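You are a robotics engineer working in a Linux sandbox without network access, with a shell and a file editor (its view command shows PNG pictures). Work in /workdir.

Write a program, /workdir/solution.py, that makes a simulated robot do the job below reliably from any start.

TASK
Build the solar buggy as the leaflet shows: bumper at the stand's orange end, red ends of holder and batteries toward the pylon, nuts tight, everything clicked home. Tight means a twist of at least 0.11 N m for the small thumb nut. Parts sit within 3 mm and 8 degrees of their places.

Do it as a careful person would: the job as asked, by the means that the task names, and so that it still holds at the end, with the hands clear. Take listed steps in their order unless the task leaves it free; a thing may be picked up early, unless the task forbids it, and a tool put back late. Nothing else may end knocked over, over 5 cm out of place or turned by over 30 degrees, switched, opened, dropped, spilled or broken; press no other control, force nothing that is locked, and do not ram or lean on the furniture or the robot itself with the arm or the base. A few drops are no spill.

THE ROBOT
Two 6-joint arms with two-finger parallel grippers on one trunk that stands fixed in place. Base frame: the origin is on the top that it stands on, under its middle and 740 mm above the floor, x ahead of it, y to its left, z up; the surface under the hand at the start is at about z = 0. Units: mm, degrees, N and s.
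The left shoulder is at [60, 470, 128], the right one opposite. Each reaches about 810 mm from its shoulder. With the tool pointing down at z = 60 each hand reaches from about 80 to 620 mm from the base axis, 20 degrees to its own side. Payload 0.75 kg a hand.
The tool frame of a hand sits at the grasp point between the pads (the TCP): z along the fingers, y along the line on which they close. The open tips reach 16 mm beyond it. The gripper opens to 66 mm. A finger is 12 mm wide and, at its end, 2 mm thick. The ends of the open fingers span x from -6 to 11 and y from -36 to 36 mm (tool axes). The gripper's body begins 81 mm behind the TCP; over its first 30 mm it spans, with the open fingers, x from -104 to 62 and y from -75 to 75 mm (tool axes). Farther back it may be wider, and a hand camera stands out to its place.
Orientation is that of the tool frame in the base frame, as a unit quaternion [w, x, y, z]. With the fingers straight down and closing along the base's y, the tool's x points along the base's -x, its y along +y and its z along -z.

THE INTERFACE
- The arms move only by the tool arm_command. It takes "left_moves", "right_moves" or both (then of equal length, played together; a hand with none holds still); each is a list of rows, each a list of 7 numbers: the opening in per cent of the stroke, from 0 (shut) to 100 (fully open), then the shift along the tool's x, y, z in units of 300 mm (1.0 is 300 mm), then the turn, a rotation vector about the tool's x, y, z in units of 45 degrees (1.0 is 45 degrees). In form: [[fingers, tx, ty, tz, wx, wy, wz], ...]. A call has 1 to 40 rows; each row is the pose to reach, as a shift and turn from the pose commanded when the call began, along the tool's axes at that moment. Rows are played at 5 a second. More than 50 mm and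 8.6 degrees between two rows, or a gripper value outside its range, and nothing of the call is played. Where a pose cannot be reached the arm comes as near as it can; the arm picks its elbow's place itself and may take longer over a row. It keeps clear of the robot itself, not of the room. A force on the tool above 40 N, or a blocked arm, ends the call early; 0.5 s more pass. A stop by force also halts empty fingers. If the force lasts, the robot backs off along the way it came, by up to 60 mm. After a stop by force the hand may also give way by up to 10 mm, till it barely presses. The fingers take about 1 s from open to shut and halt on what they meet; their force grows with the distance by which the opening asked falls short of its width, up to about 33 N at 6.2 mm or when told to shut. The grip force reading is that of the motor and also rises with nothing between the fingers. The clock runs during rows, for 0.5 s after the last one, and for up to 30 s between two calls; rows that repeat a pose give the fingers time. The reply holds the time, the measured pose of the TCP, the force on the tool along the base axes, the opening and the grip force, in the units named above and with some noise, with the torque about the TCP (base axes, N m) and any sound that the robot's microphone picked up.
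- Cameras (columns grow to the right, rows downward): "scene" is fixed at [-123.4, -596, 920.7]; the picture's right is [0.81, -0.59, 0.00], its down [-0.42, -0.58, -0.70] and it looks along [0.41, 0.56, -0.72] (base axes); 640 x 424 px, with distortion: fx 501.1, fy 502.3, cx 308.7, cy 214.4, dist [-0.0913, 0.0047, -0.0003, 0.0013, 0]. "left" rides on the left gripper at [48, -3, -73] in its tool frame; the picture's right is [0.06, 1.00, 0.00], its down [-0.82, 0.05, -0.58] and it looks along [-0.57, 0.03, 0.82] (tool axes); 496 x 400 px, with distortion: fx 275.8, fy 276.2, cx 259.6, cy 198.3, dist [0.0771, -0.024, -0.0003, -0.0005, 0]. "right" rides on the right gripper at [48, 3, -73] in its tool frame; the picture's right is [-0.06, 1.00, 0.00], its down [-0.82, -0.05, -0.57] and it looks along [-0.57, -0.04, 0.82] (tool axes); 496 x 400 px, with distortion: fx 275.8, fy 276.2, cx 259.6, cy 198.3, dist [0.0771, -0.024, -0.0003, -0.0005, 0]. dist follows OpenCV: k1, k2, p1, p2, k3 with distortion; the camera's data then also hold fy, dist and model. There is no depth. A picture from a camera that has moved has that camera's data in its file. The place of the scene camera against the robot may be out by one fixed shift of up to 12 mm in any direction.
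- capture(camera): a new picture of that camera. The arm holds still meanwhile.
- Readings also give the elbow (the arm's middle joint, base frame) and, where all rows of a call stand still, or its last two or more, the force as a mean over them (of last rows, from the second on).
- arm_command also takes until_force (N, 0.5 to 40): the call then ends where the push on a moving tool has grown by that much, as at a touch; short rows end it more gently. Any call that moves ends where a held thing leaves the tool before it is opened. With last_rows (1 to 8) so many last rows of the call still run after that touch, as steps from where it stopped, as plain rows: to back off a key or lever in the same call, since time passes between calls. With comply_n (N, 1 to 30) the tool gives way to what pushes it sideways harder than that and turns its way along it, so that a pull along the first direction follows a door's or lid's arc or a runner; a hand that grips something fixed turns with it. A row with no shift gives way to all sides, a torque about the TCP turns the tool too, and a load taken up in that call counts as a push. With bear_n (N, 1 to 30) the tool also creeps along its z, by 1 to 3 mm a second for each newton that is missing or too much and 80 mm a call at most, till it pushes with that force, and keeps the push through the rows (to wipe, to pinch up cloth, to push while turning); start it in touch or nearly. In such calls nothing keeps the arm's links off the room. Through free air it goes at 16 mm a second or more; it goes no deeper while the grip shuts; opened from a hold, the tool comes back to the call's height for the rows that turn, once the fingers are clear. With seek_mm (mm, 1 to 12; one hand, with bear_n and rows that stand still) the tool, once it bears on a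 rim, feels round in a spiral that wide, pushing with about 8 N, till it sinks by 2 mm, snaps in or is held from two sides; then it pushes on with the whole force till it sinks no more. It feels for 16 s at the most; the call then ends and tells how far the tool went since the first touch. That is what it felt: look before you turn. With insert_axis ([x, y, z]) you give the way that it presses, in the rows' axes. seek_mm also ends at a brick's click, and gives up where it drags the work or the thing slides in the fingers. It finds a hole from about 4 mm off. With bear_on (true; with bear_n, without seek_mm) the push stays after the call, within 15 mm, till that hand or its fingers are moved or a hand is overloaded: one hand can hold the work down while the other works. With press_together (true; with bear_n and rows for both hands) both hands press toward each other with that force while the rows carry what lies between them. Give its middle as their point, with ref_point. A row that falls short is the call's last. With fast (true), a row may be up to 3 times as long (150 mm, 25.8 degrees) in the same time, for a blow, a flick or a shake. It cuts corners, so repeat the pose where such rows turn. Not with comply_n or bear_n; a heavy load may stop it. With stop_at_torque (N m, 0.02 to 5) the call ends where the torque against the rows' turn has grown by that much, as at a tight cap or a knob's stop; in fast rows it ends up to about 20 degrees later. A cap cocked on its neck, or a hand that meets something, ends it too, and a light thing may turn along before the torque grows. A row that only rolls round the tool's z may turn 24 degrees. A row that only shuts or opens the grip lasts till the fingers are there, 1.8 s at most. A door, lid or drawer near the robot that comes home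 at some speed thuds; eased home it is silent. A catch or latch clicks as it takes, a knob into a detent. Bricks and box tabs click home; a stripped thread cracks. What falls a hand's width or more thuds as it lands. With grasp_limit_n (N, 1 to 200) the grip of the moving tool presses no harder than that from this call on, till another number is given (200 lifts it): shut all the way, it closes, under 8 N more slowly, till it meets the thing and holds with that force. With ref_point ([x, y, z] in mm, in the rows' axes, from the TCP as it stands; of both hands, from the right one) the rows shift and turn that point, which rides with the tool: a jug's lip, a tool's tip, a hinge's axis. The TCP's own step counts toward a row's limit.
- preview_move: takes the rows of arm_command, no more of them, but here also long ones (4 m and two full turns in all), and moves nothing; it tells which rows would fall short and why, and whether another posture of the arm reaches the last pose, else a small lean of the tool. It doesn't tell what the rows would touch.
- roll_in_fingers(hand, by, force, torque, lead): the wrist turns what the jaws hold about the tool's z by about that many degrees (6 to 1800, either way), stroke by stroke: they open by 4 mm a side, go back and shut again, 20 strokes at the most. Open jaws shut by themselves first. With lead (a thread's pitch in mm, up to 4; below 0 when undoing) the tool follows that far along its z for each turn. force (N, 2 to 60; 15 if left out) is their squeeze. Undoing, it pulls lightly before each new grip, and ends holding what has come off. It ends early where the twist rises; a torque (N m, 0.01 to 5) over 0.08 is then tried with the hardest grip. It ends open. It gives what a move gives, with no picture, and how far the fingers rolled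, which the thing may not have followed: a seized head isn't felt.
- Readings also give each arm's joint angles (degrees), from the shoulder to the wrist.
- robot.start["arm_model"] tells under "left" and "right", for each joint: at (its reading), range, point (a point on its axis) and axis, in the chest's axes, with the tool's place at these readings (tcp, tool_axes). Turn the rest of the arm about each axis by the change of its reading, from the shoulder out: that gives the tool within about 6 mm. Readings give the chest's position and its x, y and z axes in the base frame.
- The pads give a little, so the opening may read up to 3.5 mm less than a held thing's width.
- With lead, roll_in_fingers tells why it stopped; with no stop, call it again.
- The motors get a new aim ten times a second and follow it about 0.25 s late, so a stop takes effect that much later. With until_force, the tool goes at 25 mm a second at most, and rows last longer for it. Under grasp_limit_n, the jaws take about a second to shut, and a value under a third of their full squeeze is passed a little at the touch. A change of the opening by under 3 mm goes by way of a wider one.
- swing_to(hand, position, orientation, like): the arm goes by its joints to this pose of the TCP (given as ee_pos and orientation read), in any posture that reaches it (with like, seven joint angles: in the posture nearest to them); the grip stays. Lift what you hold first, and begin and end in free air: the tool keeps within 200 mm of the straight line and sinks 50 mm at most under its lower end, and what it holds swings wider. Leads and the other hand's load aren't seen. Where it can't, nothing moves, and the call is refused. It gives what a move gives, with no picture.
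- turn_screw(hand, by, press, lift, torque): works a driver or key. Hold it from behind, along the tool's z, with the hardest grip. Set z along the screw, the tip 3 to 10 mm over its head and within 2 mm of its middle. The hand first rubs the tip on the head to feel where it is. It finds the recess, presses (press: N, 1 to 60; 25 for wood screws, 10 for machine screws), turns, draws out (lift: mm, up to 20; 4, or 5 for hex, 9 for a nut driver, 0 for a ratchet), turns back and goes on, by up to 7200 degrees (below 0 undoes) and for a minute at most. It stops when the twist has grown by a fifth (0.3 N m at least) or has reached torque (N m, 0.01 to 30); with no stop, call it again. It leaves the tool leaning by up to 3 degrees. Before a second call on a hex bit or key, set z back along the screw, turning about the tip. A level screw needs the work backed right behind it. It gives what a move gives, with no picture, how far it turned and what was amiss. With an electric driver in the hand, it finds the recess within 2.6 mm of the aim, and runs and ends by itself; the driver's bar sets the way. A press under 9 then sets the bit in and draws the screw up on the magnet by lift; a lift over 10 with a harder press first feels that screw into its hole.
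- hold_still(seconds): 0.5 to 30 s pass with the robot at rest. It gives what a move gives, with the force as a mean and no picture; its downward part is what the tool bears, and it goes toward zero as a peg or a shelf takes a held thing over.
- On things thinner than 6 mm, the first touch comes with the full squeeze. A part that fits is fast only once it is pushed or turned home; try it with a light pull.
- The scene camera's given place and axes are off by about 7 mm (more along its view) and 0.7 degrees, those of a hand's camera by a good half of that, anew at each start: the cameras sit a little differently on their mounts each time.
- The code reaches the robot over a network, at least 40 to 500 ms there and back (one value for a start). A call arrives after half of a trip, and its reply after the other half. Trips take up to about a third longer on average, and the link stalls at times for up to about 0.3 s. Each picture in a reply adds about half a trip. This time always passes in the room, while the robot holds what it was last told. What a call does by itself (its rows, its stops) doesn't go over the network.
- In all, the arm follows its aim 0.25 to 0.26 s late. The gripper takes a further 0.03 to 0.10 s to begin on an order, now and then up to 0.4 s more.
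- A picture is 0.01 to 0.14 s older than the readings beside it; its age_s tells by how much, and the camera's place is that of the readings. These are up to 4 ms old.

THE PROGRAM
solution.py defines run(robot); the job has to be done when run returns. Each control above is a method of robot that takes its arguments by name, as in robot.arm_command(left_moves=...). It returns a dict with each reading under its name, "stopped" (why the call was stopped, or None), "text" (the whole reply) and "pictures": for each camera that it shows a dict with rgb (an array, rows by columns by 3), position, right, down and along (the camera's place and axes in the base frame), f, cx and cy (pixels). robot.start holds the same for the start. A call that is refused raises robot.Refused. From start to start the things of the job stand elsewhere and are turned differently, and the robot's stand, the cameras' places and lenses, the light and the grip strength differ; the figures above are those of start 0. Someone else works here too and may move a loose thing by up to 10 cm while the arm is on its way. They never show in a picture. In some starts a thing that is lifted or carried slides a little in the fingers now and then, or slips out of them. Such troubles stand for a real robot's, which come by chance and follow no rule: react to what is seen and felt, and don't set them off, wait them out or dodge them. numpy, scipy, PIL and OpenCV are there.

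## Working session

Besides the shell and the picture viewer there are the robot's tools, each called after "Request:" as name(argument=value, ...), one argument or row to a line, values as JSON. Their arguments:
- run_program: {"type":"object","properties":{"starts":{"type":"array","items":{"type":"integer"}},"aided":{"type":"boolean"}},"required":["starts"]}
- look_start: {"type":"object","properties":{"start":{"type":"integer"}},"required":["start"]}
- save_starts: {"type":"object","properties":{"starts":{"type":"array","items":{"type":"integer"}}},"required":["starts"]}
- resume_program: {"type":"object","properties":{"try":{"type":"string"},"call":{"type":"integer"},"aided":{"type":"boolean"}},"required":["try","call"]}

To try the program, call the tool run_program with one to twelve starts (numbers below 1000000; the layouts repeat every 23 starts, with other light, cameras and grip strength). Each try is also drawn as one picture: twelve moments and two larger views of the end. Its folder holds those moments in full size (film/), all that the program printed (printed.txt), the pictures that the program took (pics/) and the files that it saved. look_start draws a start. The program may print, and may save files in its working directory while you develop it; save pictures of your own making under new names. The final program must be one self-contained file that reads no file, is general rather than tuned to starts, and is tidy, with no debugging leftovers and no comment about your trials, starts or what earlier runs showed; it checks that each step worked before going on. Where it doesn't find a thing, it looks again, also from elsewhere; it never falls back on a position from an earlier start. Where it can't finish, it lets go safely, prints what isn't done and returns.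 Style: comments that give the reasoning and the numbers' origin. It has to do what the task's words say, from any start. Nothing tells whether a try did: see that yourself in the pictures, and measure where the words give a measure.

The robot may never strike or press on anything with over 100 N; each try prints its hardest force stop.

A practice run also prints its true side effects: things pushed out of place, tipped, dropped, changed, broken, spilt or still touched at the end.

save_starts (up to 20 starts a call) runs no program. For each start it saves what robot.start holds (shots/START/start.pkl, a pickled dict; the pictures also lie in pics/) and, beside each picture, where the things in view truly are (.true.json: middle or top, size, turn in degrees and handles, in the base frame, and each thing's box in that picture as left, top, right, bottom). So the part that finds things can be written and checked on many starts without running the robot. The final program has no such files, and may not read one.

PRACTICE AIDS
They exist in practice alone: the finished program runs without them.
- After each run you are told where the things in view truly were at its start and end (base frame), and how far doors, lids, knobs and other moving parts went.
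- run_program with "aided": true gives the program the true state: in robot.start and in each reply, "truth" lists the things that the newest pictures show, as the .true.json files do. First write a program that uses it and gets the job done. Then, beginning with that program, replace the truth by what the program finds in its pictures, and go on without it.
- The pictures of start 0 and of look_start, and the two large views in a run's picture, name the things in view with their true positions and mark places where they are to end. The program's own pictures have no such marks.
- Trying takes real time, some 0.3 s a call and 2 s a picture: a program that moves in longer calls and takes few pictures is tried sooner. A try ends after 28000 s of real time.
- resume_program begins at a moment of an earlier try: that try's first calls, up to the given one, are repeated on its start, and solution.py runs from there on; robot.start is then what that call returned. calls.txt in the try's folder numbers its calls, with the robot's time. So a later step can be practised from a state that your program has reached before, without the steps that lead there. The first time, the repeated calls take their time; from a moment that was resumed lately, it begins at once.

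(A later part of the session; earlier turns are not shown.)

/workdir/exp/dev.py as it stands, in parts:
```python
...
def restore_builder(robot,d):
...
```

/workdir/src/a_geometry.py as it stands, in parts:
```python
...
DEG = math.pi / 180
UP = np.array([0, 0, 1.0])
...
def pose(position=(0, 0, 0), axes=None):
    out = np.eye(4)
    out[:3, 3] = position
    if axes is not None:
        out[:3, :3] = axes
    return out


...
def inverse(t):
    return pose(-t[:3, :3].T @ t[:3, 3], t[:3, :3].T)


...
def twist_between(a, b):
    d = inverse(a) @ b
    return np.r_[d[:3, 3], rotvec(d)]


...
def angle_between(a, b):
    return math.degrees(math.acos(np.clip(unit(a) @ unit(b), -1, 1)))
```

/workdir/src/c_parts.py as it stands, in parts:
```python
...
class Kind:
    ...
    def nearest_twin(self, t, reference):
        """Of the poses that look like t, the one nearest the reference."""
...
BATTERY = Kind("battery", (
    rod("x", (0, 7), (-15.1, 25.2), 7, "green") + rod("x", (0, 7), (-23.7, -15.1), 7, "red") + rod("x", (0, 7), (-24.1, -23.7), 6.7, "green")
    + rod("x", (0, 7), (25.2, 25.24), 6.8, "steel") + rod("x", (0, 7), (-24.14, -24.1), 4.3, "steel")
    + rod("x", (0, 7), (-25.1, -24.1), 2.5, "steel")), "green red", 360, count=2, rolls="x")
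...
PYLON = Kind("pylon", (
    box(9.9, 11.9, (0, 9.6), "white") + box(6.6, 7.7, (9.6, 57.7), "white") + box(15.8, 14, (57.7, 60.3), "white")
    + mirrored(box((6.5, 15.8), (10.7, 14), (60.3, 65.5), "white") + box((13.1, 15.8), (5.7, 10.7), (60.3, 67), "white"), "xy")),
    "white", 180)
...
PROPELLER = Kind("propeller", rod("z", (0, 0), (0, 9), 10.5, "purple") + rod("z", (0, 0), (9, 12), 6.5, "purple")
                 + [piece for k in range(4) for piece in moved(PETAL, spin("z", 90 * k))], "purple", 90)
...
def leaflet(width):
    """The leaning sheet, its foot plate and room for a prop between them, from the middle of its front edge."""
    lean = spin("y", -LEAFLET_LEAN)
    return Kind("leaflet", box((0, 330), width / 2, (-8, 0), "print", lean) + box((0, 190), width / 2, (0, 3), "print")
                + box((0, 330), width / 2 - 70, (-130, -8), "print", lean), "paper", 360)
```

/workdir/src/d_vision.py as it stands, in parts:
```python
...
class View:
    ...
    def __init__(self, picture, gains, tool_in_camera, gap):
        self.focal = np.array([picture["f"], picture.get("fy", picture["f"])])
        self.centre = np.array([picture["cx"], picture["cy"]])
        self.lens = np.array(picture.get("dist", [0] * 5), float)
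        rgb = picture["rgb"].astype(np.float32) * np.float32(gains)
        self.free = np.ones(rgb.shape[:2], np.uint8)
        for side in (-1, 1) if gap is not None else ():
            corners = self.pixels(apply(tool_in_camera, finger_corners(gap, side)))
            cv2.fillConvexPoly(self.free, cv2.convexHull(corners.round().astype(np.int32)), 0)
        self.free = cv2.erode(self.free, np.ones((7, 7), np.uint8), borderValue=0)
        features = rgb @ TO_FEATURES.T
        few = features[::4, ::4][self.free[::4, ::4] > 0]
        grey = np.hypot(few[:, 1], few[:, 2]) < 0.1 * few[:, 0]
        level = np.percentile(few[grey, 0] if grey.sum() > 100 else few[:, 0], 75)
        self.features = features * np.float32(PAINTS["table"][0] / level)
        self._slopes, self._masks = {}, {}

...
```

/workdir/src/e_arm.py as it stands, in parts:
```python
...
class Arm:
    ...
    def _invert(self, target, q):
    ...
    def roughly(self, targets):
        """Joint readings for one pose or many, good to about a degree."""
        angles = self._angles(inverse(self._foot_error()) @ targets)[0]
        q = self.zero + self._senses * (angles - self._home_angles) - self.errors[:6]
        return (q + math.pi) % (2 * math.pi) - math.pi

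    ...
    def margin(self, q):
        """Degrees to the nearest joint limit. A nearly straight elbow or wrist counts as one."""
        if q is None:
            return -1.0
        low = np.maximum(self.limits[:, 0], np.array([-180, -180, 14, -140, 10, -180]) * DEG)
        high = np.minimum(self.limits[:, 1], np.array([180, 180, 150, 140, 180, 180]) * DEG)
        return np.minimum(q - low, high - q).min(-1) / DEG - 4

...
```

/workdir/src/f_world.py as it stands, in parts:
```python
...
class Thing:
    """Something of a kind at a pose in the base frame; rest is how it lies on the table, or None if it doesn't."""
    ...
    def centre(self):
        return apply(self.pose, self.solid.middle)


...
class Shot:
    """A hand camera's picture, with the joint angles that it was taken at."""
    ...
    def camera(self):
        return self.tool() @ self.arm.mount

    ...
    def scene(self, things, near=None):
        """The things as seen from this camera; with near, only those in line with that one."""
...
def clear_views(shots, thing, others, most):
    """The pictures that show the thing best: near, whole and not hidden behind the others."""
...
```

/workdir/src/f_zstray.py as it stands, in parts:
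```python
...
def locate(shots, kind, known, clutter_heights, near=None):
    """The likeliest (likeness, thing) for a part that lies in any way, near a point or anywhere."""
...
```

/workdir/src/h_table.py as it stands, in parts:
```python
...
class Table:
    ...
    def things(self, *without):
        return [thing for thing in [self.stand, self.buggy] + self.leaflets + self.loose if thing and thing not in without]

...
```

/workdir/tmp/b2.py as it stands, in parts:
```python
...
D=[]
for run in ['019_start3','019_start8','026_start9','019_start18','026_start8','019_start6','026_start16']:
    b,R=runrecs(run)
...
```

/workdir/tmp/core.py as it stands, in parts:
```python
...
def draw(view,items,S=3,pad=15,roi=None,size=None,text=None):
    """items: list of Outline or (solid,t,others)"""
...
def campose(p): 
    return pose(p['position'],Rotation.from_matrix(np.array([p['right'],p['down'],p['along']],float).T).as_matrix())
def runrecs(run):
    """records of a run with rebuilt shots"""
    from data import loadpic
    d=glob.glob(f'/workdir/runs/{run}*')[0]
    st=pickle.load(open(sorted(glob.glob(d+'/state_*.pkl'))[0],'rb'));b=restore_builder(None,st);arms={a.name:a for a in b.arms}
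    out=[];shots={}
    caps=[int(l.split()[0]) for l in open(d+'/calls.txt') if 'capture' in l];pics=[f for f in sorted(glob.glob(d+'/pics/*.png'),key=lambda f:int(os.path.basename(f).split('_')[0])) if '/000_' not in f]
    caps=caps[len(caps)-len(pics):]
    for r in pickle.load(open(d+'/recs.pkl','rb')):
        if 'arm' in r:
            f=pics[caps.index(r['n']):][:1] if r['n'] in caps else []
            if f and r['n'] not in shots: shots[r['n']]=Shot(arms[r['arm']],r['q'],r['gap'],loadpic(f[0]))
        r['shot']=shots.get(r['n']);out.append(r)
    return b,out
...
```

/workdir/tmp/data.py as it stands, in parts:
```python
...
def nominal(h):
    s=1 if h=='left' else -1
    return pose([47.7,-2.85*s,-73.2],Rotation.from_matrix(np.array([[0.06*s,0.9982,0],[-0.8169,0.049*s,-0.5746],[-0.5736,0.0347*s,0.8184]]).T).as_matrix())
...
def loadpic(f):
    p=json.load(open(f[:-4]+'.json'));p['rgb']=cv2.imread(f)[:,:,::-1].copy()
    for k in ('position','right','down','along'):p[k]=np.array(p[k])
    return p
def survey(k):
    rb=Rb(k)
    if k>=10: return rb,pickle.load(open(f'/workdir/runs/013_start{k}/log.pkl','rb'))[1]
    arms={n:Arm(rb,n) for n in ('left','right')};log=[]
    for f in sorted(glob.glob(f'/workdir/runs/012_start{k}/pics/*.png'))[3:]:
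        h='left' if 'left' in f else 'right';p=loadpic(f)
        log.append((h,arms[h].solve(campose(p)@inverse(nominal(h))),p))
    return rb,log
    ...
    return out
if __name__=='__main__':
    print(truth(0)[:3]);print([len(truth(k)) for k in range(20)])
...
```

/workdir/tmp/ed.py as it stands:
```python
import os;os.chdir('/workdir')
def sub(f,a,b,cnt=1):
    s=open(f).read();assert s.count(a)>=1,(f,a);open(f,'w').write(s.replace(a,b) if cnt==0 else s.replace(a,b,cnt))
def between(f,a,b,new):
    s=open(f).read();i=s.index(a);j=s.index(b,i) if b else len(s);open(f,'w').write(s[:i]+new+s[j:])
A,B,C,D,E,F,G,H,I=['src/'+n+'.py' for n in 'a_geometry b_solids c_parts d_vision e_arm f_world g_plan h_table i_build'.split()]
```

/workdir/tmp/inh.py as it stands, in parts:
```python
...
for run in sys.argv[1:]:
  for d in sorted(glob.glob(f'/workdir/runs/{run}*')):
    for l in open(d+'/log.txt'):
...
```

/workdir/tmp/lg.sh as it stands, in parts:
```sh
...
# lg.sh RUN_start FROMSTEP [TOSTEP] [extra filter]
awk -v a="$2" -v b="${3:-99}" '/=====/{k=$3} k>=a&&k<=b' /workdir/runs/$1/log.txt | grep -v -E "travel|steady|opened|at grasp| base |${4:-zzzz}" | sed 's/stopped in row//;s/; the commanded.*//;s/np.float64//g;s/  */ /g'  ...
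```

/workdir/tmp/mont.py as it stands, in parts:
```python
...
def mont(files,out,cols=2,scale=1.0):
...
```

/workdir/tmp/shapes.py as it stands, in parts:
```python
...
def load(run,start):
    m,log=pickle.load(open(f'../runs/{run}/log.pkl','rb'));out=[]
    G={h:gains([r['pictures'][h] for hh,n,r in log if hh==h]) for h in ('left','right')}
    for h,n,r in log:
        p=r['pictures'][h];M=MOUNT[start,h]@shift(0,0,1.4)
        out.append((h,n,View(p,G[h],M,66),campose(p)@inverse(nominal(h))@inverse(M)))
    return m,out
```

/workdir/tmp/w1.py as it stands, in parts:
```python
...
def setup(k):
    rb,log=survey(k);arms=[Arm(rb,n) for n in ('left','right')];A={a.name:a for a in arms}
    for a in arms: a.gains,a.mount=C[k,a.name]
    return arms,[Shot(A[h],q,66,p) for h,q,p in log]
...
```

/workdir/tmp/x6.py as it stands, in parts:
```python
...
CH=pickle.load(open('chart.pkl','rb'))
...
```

```bash
cd /workdir/tmp; cat > l1.py <<'EOF'
from data import *
def runshots(run,state,lo,hi):
    d=glob.glob(f'/workdir/runs/{run}*')[0]
    b=restore_builder(None,pickle.load(open(d+f'/state_{state}.pkl','rb')));arms={a.name:a for a in b.arms}
    caps=[int(l.split()[0]) for l in open(d+'/calls.txt') if 'capture' in l];pics=[f for f in sorted(glob.glob(d+'/pics/*.png'),key=lambda f:int(os.path.basename(f).split('_')[0])) if '/000_' not in f]
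    caps=caps[len(caps)-len(pics):];shots=[]
    for n,f in zip(caps,pics):
        if lo<=n<=hi:
            h='left' if 'left' in f else 'right';p=loadpic(f);T=campose(p)@inverse(nominal(h));a=arms[h]
            shots.append(Shot(a,a._invert(T,a.roughly(T)),66,p))
    return b,shots
def show(shots,thing,known,n=5):
    return [draw(s.view,[(thing.solid,inverse(s.camera())@thing.pose,s.scene(known,thing))],size=240,pad=25) for s in clear_views(shots,thing,known,n)]
if __name__=='__main__':
    import core
    core.note=lambda *a,**k:print(*a)
    ims=[]
    for run,state,lo,hi,kind,near in (('026_start8',15,669,677,PYLON,(288,-40)),('026_start8',15,678,723,PYLON,None),('025_start3',18,1180,1187,PROPELLER,(450,-200)),('026_start16',9,393,403,BATTERY,(156,29))):
        b,shots=runshots(run,state,lo,hi)
        c=[t for t in b.loose if t.kind is kind];b.loose.remove(min(c,key=lambda t:np.linalg.norm(t.centre()[:2]-(near or (0,0)))))
        t0=time.time();l,th=locate(shots,kind,b.things(),b.heights,None if near is None else np.array(near))
        print(run,len(shots),round(l,2),th and (th.centre().round(),th.rest and kind.rests.index(th.rest),round(angle_between(th.pose[:3,2],UP))),round(time.time()-t0,1))
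        if th: ims+=show(shots,th,b.things(),4)
    mont(ims,'m.png',4)
EOF
export OMP_NUM_THREADS=1 OPENBLAS_NUM_THREADS=1; python3 l1.py 2>&1 | sed 's/np.float64//g;s/np.float32//g' | cut -c1-200
```

```text
candidate [363. -90.  23.] [((0.2), 87, (373.0), (-103.0), (16.0)), ((0.52), 88, (375.0), (-104.0), (13.0))]
candidate [ 348. -140.   53.] [((0.06), 65, (350.0), (-135.0), (36.0))]
candidate [ 308. -100.   78.] [((0.08), 35, (300.0), (-100.0), (77.0))]
candidate [318.  10.  38.] [((0.03), 103, (318.0), (1.0), (33.0))]
candidate [408. -25.  23.] [((0.0), 57, (411.0), (-34.0), (31.0))]
candidate [ 403. -135.   23.] [((0.05), 78, (382.0), (-133.0), (15.0))]
026_start8 4 0.52 (array([ 375., -104.,   13.]), 3, 88) 4.5
candidate [ 366. -100.   27.] [((0.52), 89, (375.0), (-104.0), (14.0)), ((0.53), 84, (375.0), (-104.0), (13.0))]
candidate [ 366. -100.   27.] [((0.65), 88, (375.0), (-104.0), (14.0)), ((0.7), 88, (374.0), (-104.0), (13.0))]
candidate [ 366. -100.   27.] [((0.45), 79, (373.0), (-102.0), (15.0)), ((0.54), 84, (375.0), (-104.0), (13.0))]
candidate [ 366. -100.   27.] [((0.39), 94, (374.0), (-104.0), (16.0)), ((0.35), 84, (373.0), (-102.0), (13.0))]
026_start8 22 0.7 (array([ 374., -104.,   13.]), 4, 88) 3.9
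candidate [ 485. -240.   18.] [((0.69), 176, (486.0), (-239.0), (15.0))]
candidate [ 485. -240.   18.] [((0.34), 4, (485.0), (-239.0), (17.0))]
025_start3 3 0.69 (array([ 486., -239.,   15.]), None, 176) 1.4
candidate [126.  19.  38.] [((0.54), 12, (129.0), (16.0), (36.0))]
candidate [166.  24.  43.] [((0.55), 15, (155.0), (33.0), (38.0))]
candidate [166.  24.  43.] [((0.41), 91, (155.0), (32.0), (39.0))]
candidate [146.  59.  38.] [((0.38), 110, (150.0), (41.0), (36.0))]
candidate [146.  59.  38.] [((0.22), 145, (153.0), (43.0), (42.0))]
candidate [111.  34.   3.] [((0.21), 135, (113.0), (35.0), (11.0))]
candidate [111.  79.  33.] [((0.02), 103, (121.0), (110.0), (29.0))]
candidate [146. -16.  43.] [((0.14), 135, (130.0), (2.0), (32.0))]
026_start16 4 0.55 (array([155.,  33.,  38.]), None, 15) 5.8
```

View /workdir/tmp/m.png

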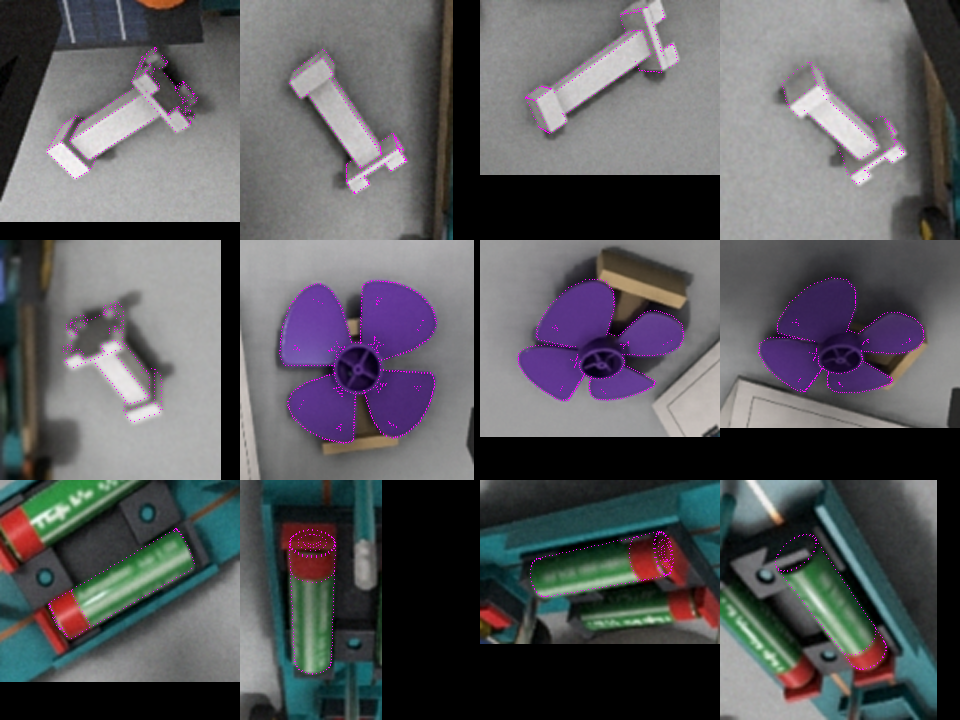

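```bash
cd /workdir/tmp; export OMP_NUM_THREADS=1 OPENBLAS_NUM_THREADS=1; cat > e2.py <<'EOF'
from ed import *
sub(E,"np.array([180, 180, 150, 140, 180, 180])","np.array([180, 180, 162, 140, 180, 180])")
EOF
python3 e2.py; time python3 x6.py > x6.log 2>&1; sort -n x6.log | cut -c1-260; cat map.py m2.py | head -60
```

```text
0 29 [334. -12.]  cha:r3 axl:r2 axl:l4 kee:l11>r1 kee:l14>l1 bum:l26>r15 swi:r2 hol:l2 bat:l8 bat:l12 spa:r1 spa:r7 pan:r1 nut:r1 nut:r11>l1 pyl:r3 mot:r9 cli:l3 pro:r12>l2
1 17 [337.  -9.]  cha:l6 axl:r2 axl:l3 kee:r1 kee:l18>l1 bum:l25>r15 swi:r11 hol:l2 bat:r9 bat:l11 spa:r1 spa:r3 pan:r3 nut:r1 nut:r11>l1 pyl:r3 mot:r9 cli:r5 pro:r12>l2
2 23 [289. -10.]  cha:l3 axl:l10 axl:l4 kee:r2 kee:l3 bum:l26>r15 swi:r5 hol:l2 bat:l8 bat:l8 spa:r2 spa:r1 pan:r1 nut:r1 nut:r2 pyl:r3 mot:r8 cli:r5 pro:r12>l3
3 17 [338. -64.]  cha:r3 axl:r2 axl:l4 kee:r8 kee:l1 bum:l25>r15 swi:r2 hol:l9 bat:l9 bat:l18>r8 spa:r2 spa:r2 pan:r1 nut:r1 nut:r1 pyl:r2 mot:r6 cli:r8 pro:r11>l2
4 19 [344. -59.]  cha:r6 axl:r2 axl:l3 kee:l11>r1 kee:l1 bum:l25>r15 swi:r2 hol:NO(675,192) bat:l9 bat:l21>r8 spa:r1 spa:r1 pan:r1 nut:r1 nut:r1 pyl:r2 mot:r7 cli:r5 pro:r12>l3
5 18 [337.  38.]  cha:l4 axl:r2 axl:l3 kee:l3 kee:l1 bum:l25>r15 swi:r2 hol:l2 bat:l8 bat:l8 spa:r1 spa:r7 pan:r3 nut:r1 nut:r11>l1 pyl:r7 mot:r14 cli:r16 pro:r12>l2
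6 22 [ 284. -107.]  cha:r3 axl:r2 axl:r4 kee:r8 kee:l1 bum:r15 swi:r2 hol:l20 bat:r8 bat:l18>r8 spa:r1 spa:r2 pan:r1 nut:r1 nut:r2 pyl:r1 mot:r5 cli:r3 pro:r13>l3
7 18 [335.  43.]  cha:l3 axl:r3 axl:l4 kee:l4 kee:NO(647,344) bum:l25>r14 swi:r2 hol:l2 bat:l8 bat:l8 spa:r1 spa:r7 pan:r3 nut:r1 nut:r11>l1 pyl:r14 mot:r20 cli:r15 pro:r12>l2
8 23 [ 291. -112.]  cha:r3 axl:r2 axl:l4 kee:r1 kee:l1 bum:r23 swi:r3 hol:l20 bat:l18>r8 bat:l18>r8 spa:r1 spa:r3 pan:r1 nut:r1 nut:r1 pyl:r1 mot:r5 cli:r3 pro:r13>l3
9 20 [337. -10.]  cha:r6 axl:r3 axl:l4 kee:r1 kee:l14>l1 bum:l25>r15 swi:r2 hol:l2 bat:l8 bat:l34>r8 spa:r1 spa:l1 pan:r1 nut:r1 nut:r11>l1 pyl:r3 mot:r9 cli:r5 pro:r12>l2
10 17 [287.  44.]  cha:l3 axl:r2 axl:l3 kee:l1 kee:l1 bum:l26>r15 swi:r2 hol:l2 bat:l8 bat:l10 spa:r1 spa:r3 pan:r2 nut:r1 nut:r11>l1 pyl:r7 mot:r12 cli:r8 pro:r14>l3
11 17 [339. -12.]  cha:r7 axl:r2 axl:l4 kee:r2 kee:l1 bum:NO(312,206) swi:r2 hol:l2 bat:l8 bat:l10 spa:r1 spa:l1 pan:r1 nut:r1 nut:r11>l1 pyl:r4 mot:r9 cli:r9 pro:r12>l2
12 16 [337.  -9.]  cha:r6 axl:r2 axl:l3 kee:l11>r1 kee:l1 bum:l25>r15 swi:r2 hol:l2 bat:l9 bat:l10 spa:r1 spa:r3 pan:r1 nut:r1 nut:r11>l1 pyl:r3 mot:r9 cli:r6 pro:r12>l2
13 21 [285. -62.]  cha:r3 axl:r3 axl:l3 kee:r1 kee:l1 bum:l26>r15 swi:r2 hol:l2 bat:l8 bat:l21>r8 spa:r2 spa:l1 pan:r1 nut:r1 nut:r2 pyl:r1 mot:r5 cli:r3 pro:r14>l3
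14 24 [285.  39.]  cha:l3 axl:r2 axl:l3 kee:l1 kee:l1 bum:l26>r15 swi:r2 hol:l14>l2 bat:l9 bat:NO(433,373) spa:l1 spa:r3 pan:r2 nut:r1 nut:l3 pyl:r7 mot:l12 cli:l7 pro:r13>l3
15 20 [336. -58.]  cha:r4 axl:r2 axl:l4 kee:r1 kee:l1 bum:l25>r15 swi:r2 hol:l5 bat:l9 bat:r26>r8 spa:r1 spa:r1 pan:r2 nut:r1 nut:r2 pyl:r1 mot:r6 cli:r4 pro:r12>l2
16 26 [293. -61.]  cha:r3 axl:r8 axl:l4 kee:r8 kee:l1 bum:l26>r15 swi:r12>r1 hol:l2 bat:r8 bat:l18>r8 spa:r2 spa:r1 pan:r1 nut:r1 nut:r1 pyl:r1 mot:r6 cli:r4 pro:r12>l3
17 17 [333. -62.]  cha:r4 axl:r2 axl:l4 kee:l12>r1 kee:l19>l1 bum:NO(278,303) swi:r2 hol:l5 bat:l9 bat:l19>r8 spa:r1 spa:r1 pan:r1 nut:r1 nut:r1 pyl:r1 mot:r6 cli:r15>l4 pro:r12>l2
18 19 [341. -65.]  cha:r3 axl:r2 axl:l4 kee:l11>r1 kee:l1 bum:l26>r15 swi:r5 hol:l5 bat:l9 bat:l25>r8 spa:r1 spa:r1 pan:r1 nut:r1 nut:r1 pyl:r1 mot:r6 cli:r4 pro:r12>l2
19 16 [346.  40.]  cha:l4 axl:r2 axl:l3 kee:l3 kee:l1 bum:l26>r14 swi:r2 hol:l2 bat:l8 bat:l8 spa:r1 spa:l1 pan:r3 nut:r1 nut:r11>l1 pyl:r13 mot:r17 cli:r15 pro:r12>l2
from x6 import *
def topmap(things,L,H,S=0.62,marks=(),paths=()):
    W,Hh=int(1150*S),int(760*S);im=np.full((Hh,W,3),235,np.uint8)
    px=lambda p:np.c_[(620-np.asarray(p)[...,1].ravel())*S,(780-np.asarray(p)[...,0].ravel())*S].round().astype(np.int32)
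    for x,y in zip(GRID_X[H>0],GRID_Y[H>0]): cv2.circle(im,tuple(px([x,y])[0].tolist()),1,(150,150,150),-1)
    for l in L:
        w=l.solid.high[1];cv2.polylines(im,[px(apply(l.pose,[(0,-w,0),(0,w,0),(150,w,0),(150,-w,0)]))],True,(0,0,0),1)
    for t in things:
        for c,p in sorted(zip(apply(t.pose,t.solid.corners).reshape(-1,8,3),t.solid.paints),key=lambda e:e[0][:,2].max()):
            cv2.fillConvexPoly(im,cv2.convexHull(px(c)),list(PAINTS.values())[p][::-1])
    for s in (1,-1): cv2.circle(im,tuple(px([60,470*s])[0].tolist()),int(70*S),(0,0,0),1)
    for m in marks: cv2.circle(im,tuple(px(m)[0].tolist()),int(45*S),(0,0,255),1)
    for p in paths: cv2.polylines(im,[px(p)],False,(255,0,0),1)
    return im
if __name__=='__main__':
    ims=[]
    bad={1:[(601,246),(665,308)],4:[(675,192)],7:[(647,344)],17:[(629,176),'bumper'],11:['bumper'],14:['battery'],15:['battery'],2:['propeller'],5:['propeller'],10:['propeller'],12:['propeller'],13:['propeller']}
    for k,ms in bad.items():
        arms,things,L,_=world(k)
        marks=[m for m in ms if not isinstance(m,str)]+[t.centre()[:2] for t in things if t.kind.name in ms]
        im=topmap(things,L,CH[k][4],0.42,marks);cv2.putText(im,str(k),(3,16),0,0.6,(0,0,255),2);ims.append(im)
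    mont(ims,'m.png',3)
from map import *
ims=[]
bad={4:[(675,192)],7:[(647,344)],17:['bumper','pylon'],11:['bumper','pylon'],14:[(433,374)],10:['propeller'],13:['propeller'],1:[(665,308)]}
for k,ms in bad.items():
    arms,things,L,_=world(k)
    marks=[m for m in ms if not isinstance(m,str)]+[t.centre()[:2] for t in things if t.kind.name in ms]
    im=topmap(things,L,CH[k][4],0.42,marks);cv2.putText(im,str(k),(3,16),0,0.6,(0,0,255),2);ims.append(im)
mont(ims,'m.png',3)
real	3m20.148s
user	6m35.477s
sys	0m0.353s
```

```bash
cd /workdir/tmp; export OMP_NUM_THREADS=1 OPENBLAS_NUM_THREADS=1; python3 m2.py; python3 x8.py 2>&1 | cut -c1-220 | tail -n 28
```

```text
  w 21 lean 10 m 4.0 [ 32. -20. 154. -11.  48. 114.] [ 35. -29. 148.  -8.  63. 113.] True [33.  4.] 9.0 9.0 9 True
  w 21 lean 0 m 4.0 [ 21. -21. 154.   2.  45.   3.] [ 20. -30. 148.   2.  61.   3.] True [33.  4.] 9.0 9.0 9 True
4 holder [675. 192.] -8 finite 10
  w 50 lean 20 m 8.0 [  27.   58.   38.   -6.   67. -158.] [  27.   50.   44.   -6.   70. -158.] True [50. -9.] -6.4 -8.6 9 False
  w 15 lean 20 m 8.0 [  27.   58.   38.   -6.   68. -158.] [  27.   50.   44.   -6.   70. -158.] False [15. -9.] -6.4 -8.6 9 False
  w 15 lean 20 m 8.0 [  27.   58.   37.   -6.   68. -158.] [  27.   50.   44.   -6.   70. -158.] False [15. -9.] -7.1 -8.4 8 False
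  w 50 lean 20 m 5.0 [26. 61. 32. -6. 71. 21.] [27. 52. 39. -6. 72. 22.] True [50. -9.] -8.5 -7.8 3 False
  w 15 lean 20 m 5.0 [26. 61. 31. -6. 71. 21.] [27. 52. 39. -6. 73. 22.] False [15. -9.] -8.5 -7.8 2 False
  w 15 lean 20 m 5.0 [26. 61. 31. -6. 71. 21.] [27. 52. 39. -6. 72. 22.] False [15. -9.] -7.8 -7.1 1 False
  w 15 lean 30 m 17.0 [  28.   49.   58.  -13.   48. -152.] [  29.   40.   66.  -13.   49. -151.] False [15. -9.] 9.0 -8.3 17 False
  w 15 lean 30 m 15.0 [ 28.  51.  55. -12.  49.  27.] [ 29.  41.  63. -13.  51.  28.] False [15. -9.] 9.0 -8.7 18 False
  w 15 lean 30 m 6.0 [  27.   60.   38.  -10.   57. -156.] [  27.   48.   50.  -11.   56. -154.] False [15. -9.] -8.5 -8.8 8 False
  w 15 lean 30 m 4.0 [ 26.  62.  32. -10.  60.  23.] [ 27.  50.  47. -10.  58.  25.] False [15. -9.] -8.2 -8.5 4 False
  w 59 lean 160 m -40.0 [  31.  103.   11. -157.  123. -102.] [  32.  106.   11. -157.  126. -102.] True [59. -9.] -9.0 -9.0 -34 False
  w 59 lean 160 m -40.0 [  31.  103.   11. -157.  123. -102.] [  32.  106.   11. -157.  126. -102.] True [59. -9.] -9.0 -9.0 -34 False
7 keeper [647. 344.] 71 finite 6
  w 24 lean 10 m 15.0 [ 11.  51.  49.   5.  69. -10.] [ 11.  46.  48.   5.  75. -10.] True [24. -9.] -8.9 -7.9 16 False
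  w 24 lean 10 m 15.0 [ 11.  51.  49.   5.  69. -10.] [ 11.  46.  48.   5.  75. -10.] True [24. -9.] -8.6 -7.8 16 False
  w 24 lean 20 m 23.0 [ 10.  43.  66.   7.  50. -12.] [ 10.  36.  70.   7.  54. -12.] True [24. -9.] -0.5 -8.5 26 False
  w 24 lean 10 m 2.0 [ 11.  49.  53.   5.  67. 169.] [ 11.  44.  52.   5.  73. 169.] True [24. -9.] -8.6 -8.5 1 False
  w 24 lean 10 m 2.0 [ 11.  49.  53.   5.  67. 169.] [ 11.  44.  52.   5.  73. 169.] True [24. -9.] -8.5 -8.6 1 False
  w 24 lean 20 m 4.0 [ 10.  42.  69.   7.  49. 167.] [ 10.  34.  72.   7.  53. 167.] True [24. -9.] 3.5 -8.3 3 False
  w 56 lean 140 m -40.0 [ -0. 103.  11. 139. 120.  85.] [ -3. 106.  11. 137. 124.  85.] True [56. -9.] -9.0 -9.0 -34 False
  w 56 lean 140 m -40.0 [ -1. 103.  11. 139. 120.  85.] [ -3. 106.  11. 137. 124.  85.] True [56. -9.] -9.0 -9.0 -34 False
  w 56 lean 140 m -40.0 [ -1. 103.  11. 139. 120.  85.] [ -4. 106.  11. 137. 124.  85.] True [56. -9.] -9.0 -9.0 -34 False
  w 56 lean 140 m -40.0 [ -1. 103.  11. 139. 120. -95.] [ -4. 106.  11. 137. 124. -95.] True [56. -9.] -9.0 -9.0 -33 False
  w 56 lean 140 m -40.0 [ -1. 103.  11. 139. 120. -95.] [ -4. 106.  11. 137. 124. -95.] True [56. -9.] -9.0 -9.0 -33 False
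  w 56 lean 140 m -40.0 [ -1. 103.  11. 139. 120. -95.] [ -4. 106.  11. 137. 124. -95.] True [56. -9.] -9.0 -9.0 -34 False
```

View /workdir/tmp/m.png

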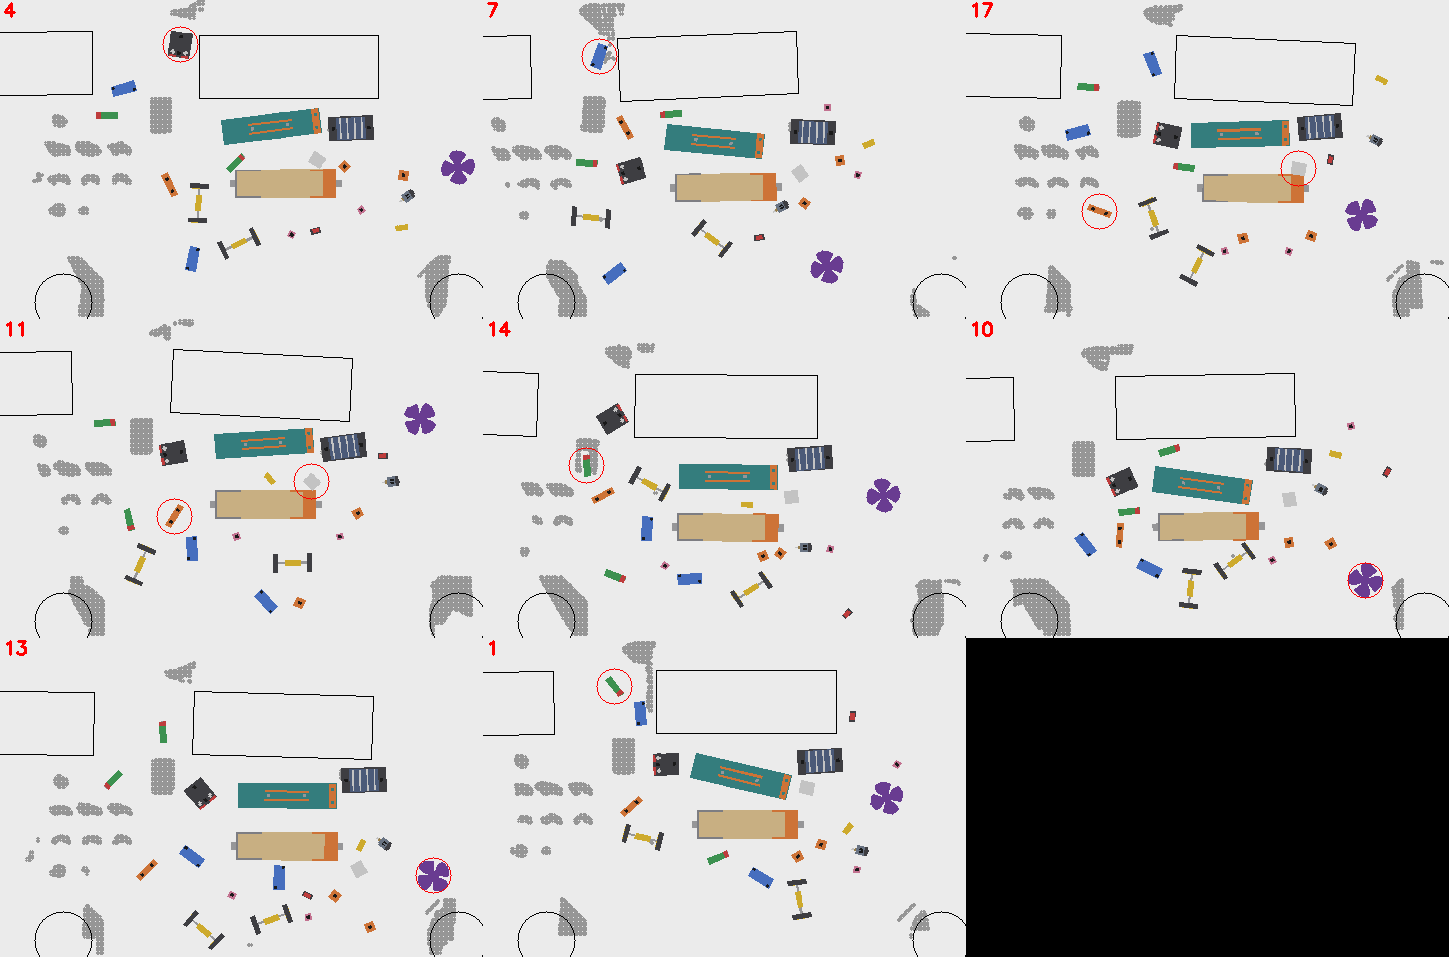

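```bash
cd /workdir/tmp; export OMP_NUM_THREADS=1 OPENBLAS_NUM_THREADS=1; cat > l2.py <<'EOF'
from x6 import *
def charted(k):
    arms,shots=setup(k);E,TW,TH,L,H=CH[k]
    for a,e in zip(arms,E):a.errors=e
    for s,t in zip(shots,TW):s.twist=t
    return arms,shots,[Thing(KINDS[n],p) for n,p in TH],[Thing(leaflet(w),p) for w,p in L],H
def job(k):
    arms,shots,things,L,H=charted(k);txt='';t0=time.time()
    for th in things[1:]:
        known=[t for t in things if t is not th]+L
        l,f=locate(shots,th.kind,known,H,th.centre()+[50,-40,0])
        if not f: txt+=f' {th.kind.name[:3]}:NONE';continue
        tw=twist_between(th.pose,th.kind.nearest_twin(f.pose,th.pose));e=np.linalg.norm(f.centre()-th.centre()),np.linalg.norm(tw[3:])/DEG
        txt+=f' {th.kind.name[:3]}{100*l:.0f}'+('' if f.rest else 'f')+(f'!({e[0]:.0f},{e[1]:.0f})' if e[0]>2.5 or e[1]>5 else '')
    print(k,round(time.time()-t0),txt,flush=True)
if __name__=='__main__':
    import multiprocessing
    multiprocessing.Pool(2).map(job,list(map(int,sys.argv[1:])) or range(20),1)
EOF
time python3 l2.py 0 2 4 6 7 10 14 16
```

```text
0 35  cha67 axl67 axl68 pan58f pro88 kee91!(0,180) kee81!(0,180) hol64 bat74 bat67 bum89!(0,90) spa85f!(0,179) spa82 nut91!(0,180) nut88 cli83 swi71 pyl62 mot62f!(0,175)
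2 45  cha74 axl69 axl62 pan58f pro88 kee85!(1,180) kee88!(0,180) hol75 bat82 bat81 bum94!(0,90) spa86 spa85 nut92!(0,180) nut86 cli83 swi75 pyl32f!(49,142) mot59f!(4,151)
4 38  cha68 axl69 axl70 pan56f pro81 kee93!(0,180) kee86!(0,180) hol34f!(29,139) bat86 bat82 bum88!(0,90) spa84f!(0,179) spa83f!(0,180) nut83!(0,180) nut83!(1,180) cli87f!(2,6) swi66 pyl59 mot60f!(1,152)
6 33  cha67 axl70 axl66 pan58f pro84 kee94!(0,180) kee90!(0,180) hol68 bat73 bat70 bum89!(1,90) spa81f!(0,179) spa80f!(1,178) nut83!(0,180) nut78!(0,180) cli81 swi58 pyl66 mot62f!(1,146)
7 35  cha73 axl72 axl66 pan73f pro88 kee77!(0,180) kee81!(2,180) hol75 bat83 bat83 bum88!(0,90) spa87f!(2,179) spa84 nut87!(0,180) nut89!(1,180) cli85 swi70 pyl62 mot65
10 42  cha69 axl67 axl65 pan58f pro86 kee86!(0,180) kee87!(0,180) hol67 bat79 bat79 bum80 spa87 spa83 nut89!(0,180) nut88 cli85 swi67 pyl73 mot57f!(0,162)
14 45  cha75 axl70 axl65 pan66f pro88 kee85!(0,180) kee85!(0,180) hol67 bat79 bat69 bum88!(0,90) spa88 spa82f!(0,180) nut89 nut82!(0,180) cli92 swi70 pyl72 mot61f!(1,151)
16 53  cha68 axl64 axl62 pan59f pro86 kee88!(1,180) kee83!(0,180) hol67 bat82 bat80 bum87 spa84f!(0,180) spa85f!(0,179) nut82 nut75!(0,180) cli82 swi66 pyl66 mot57f!(1,177)
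real	2m53.673s
user	5m18.235s
sys	0m3.241s
```

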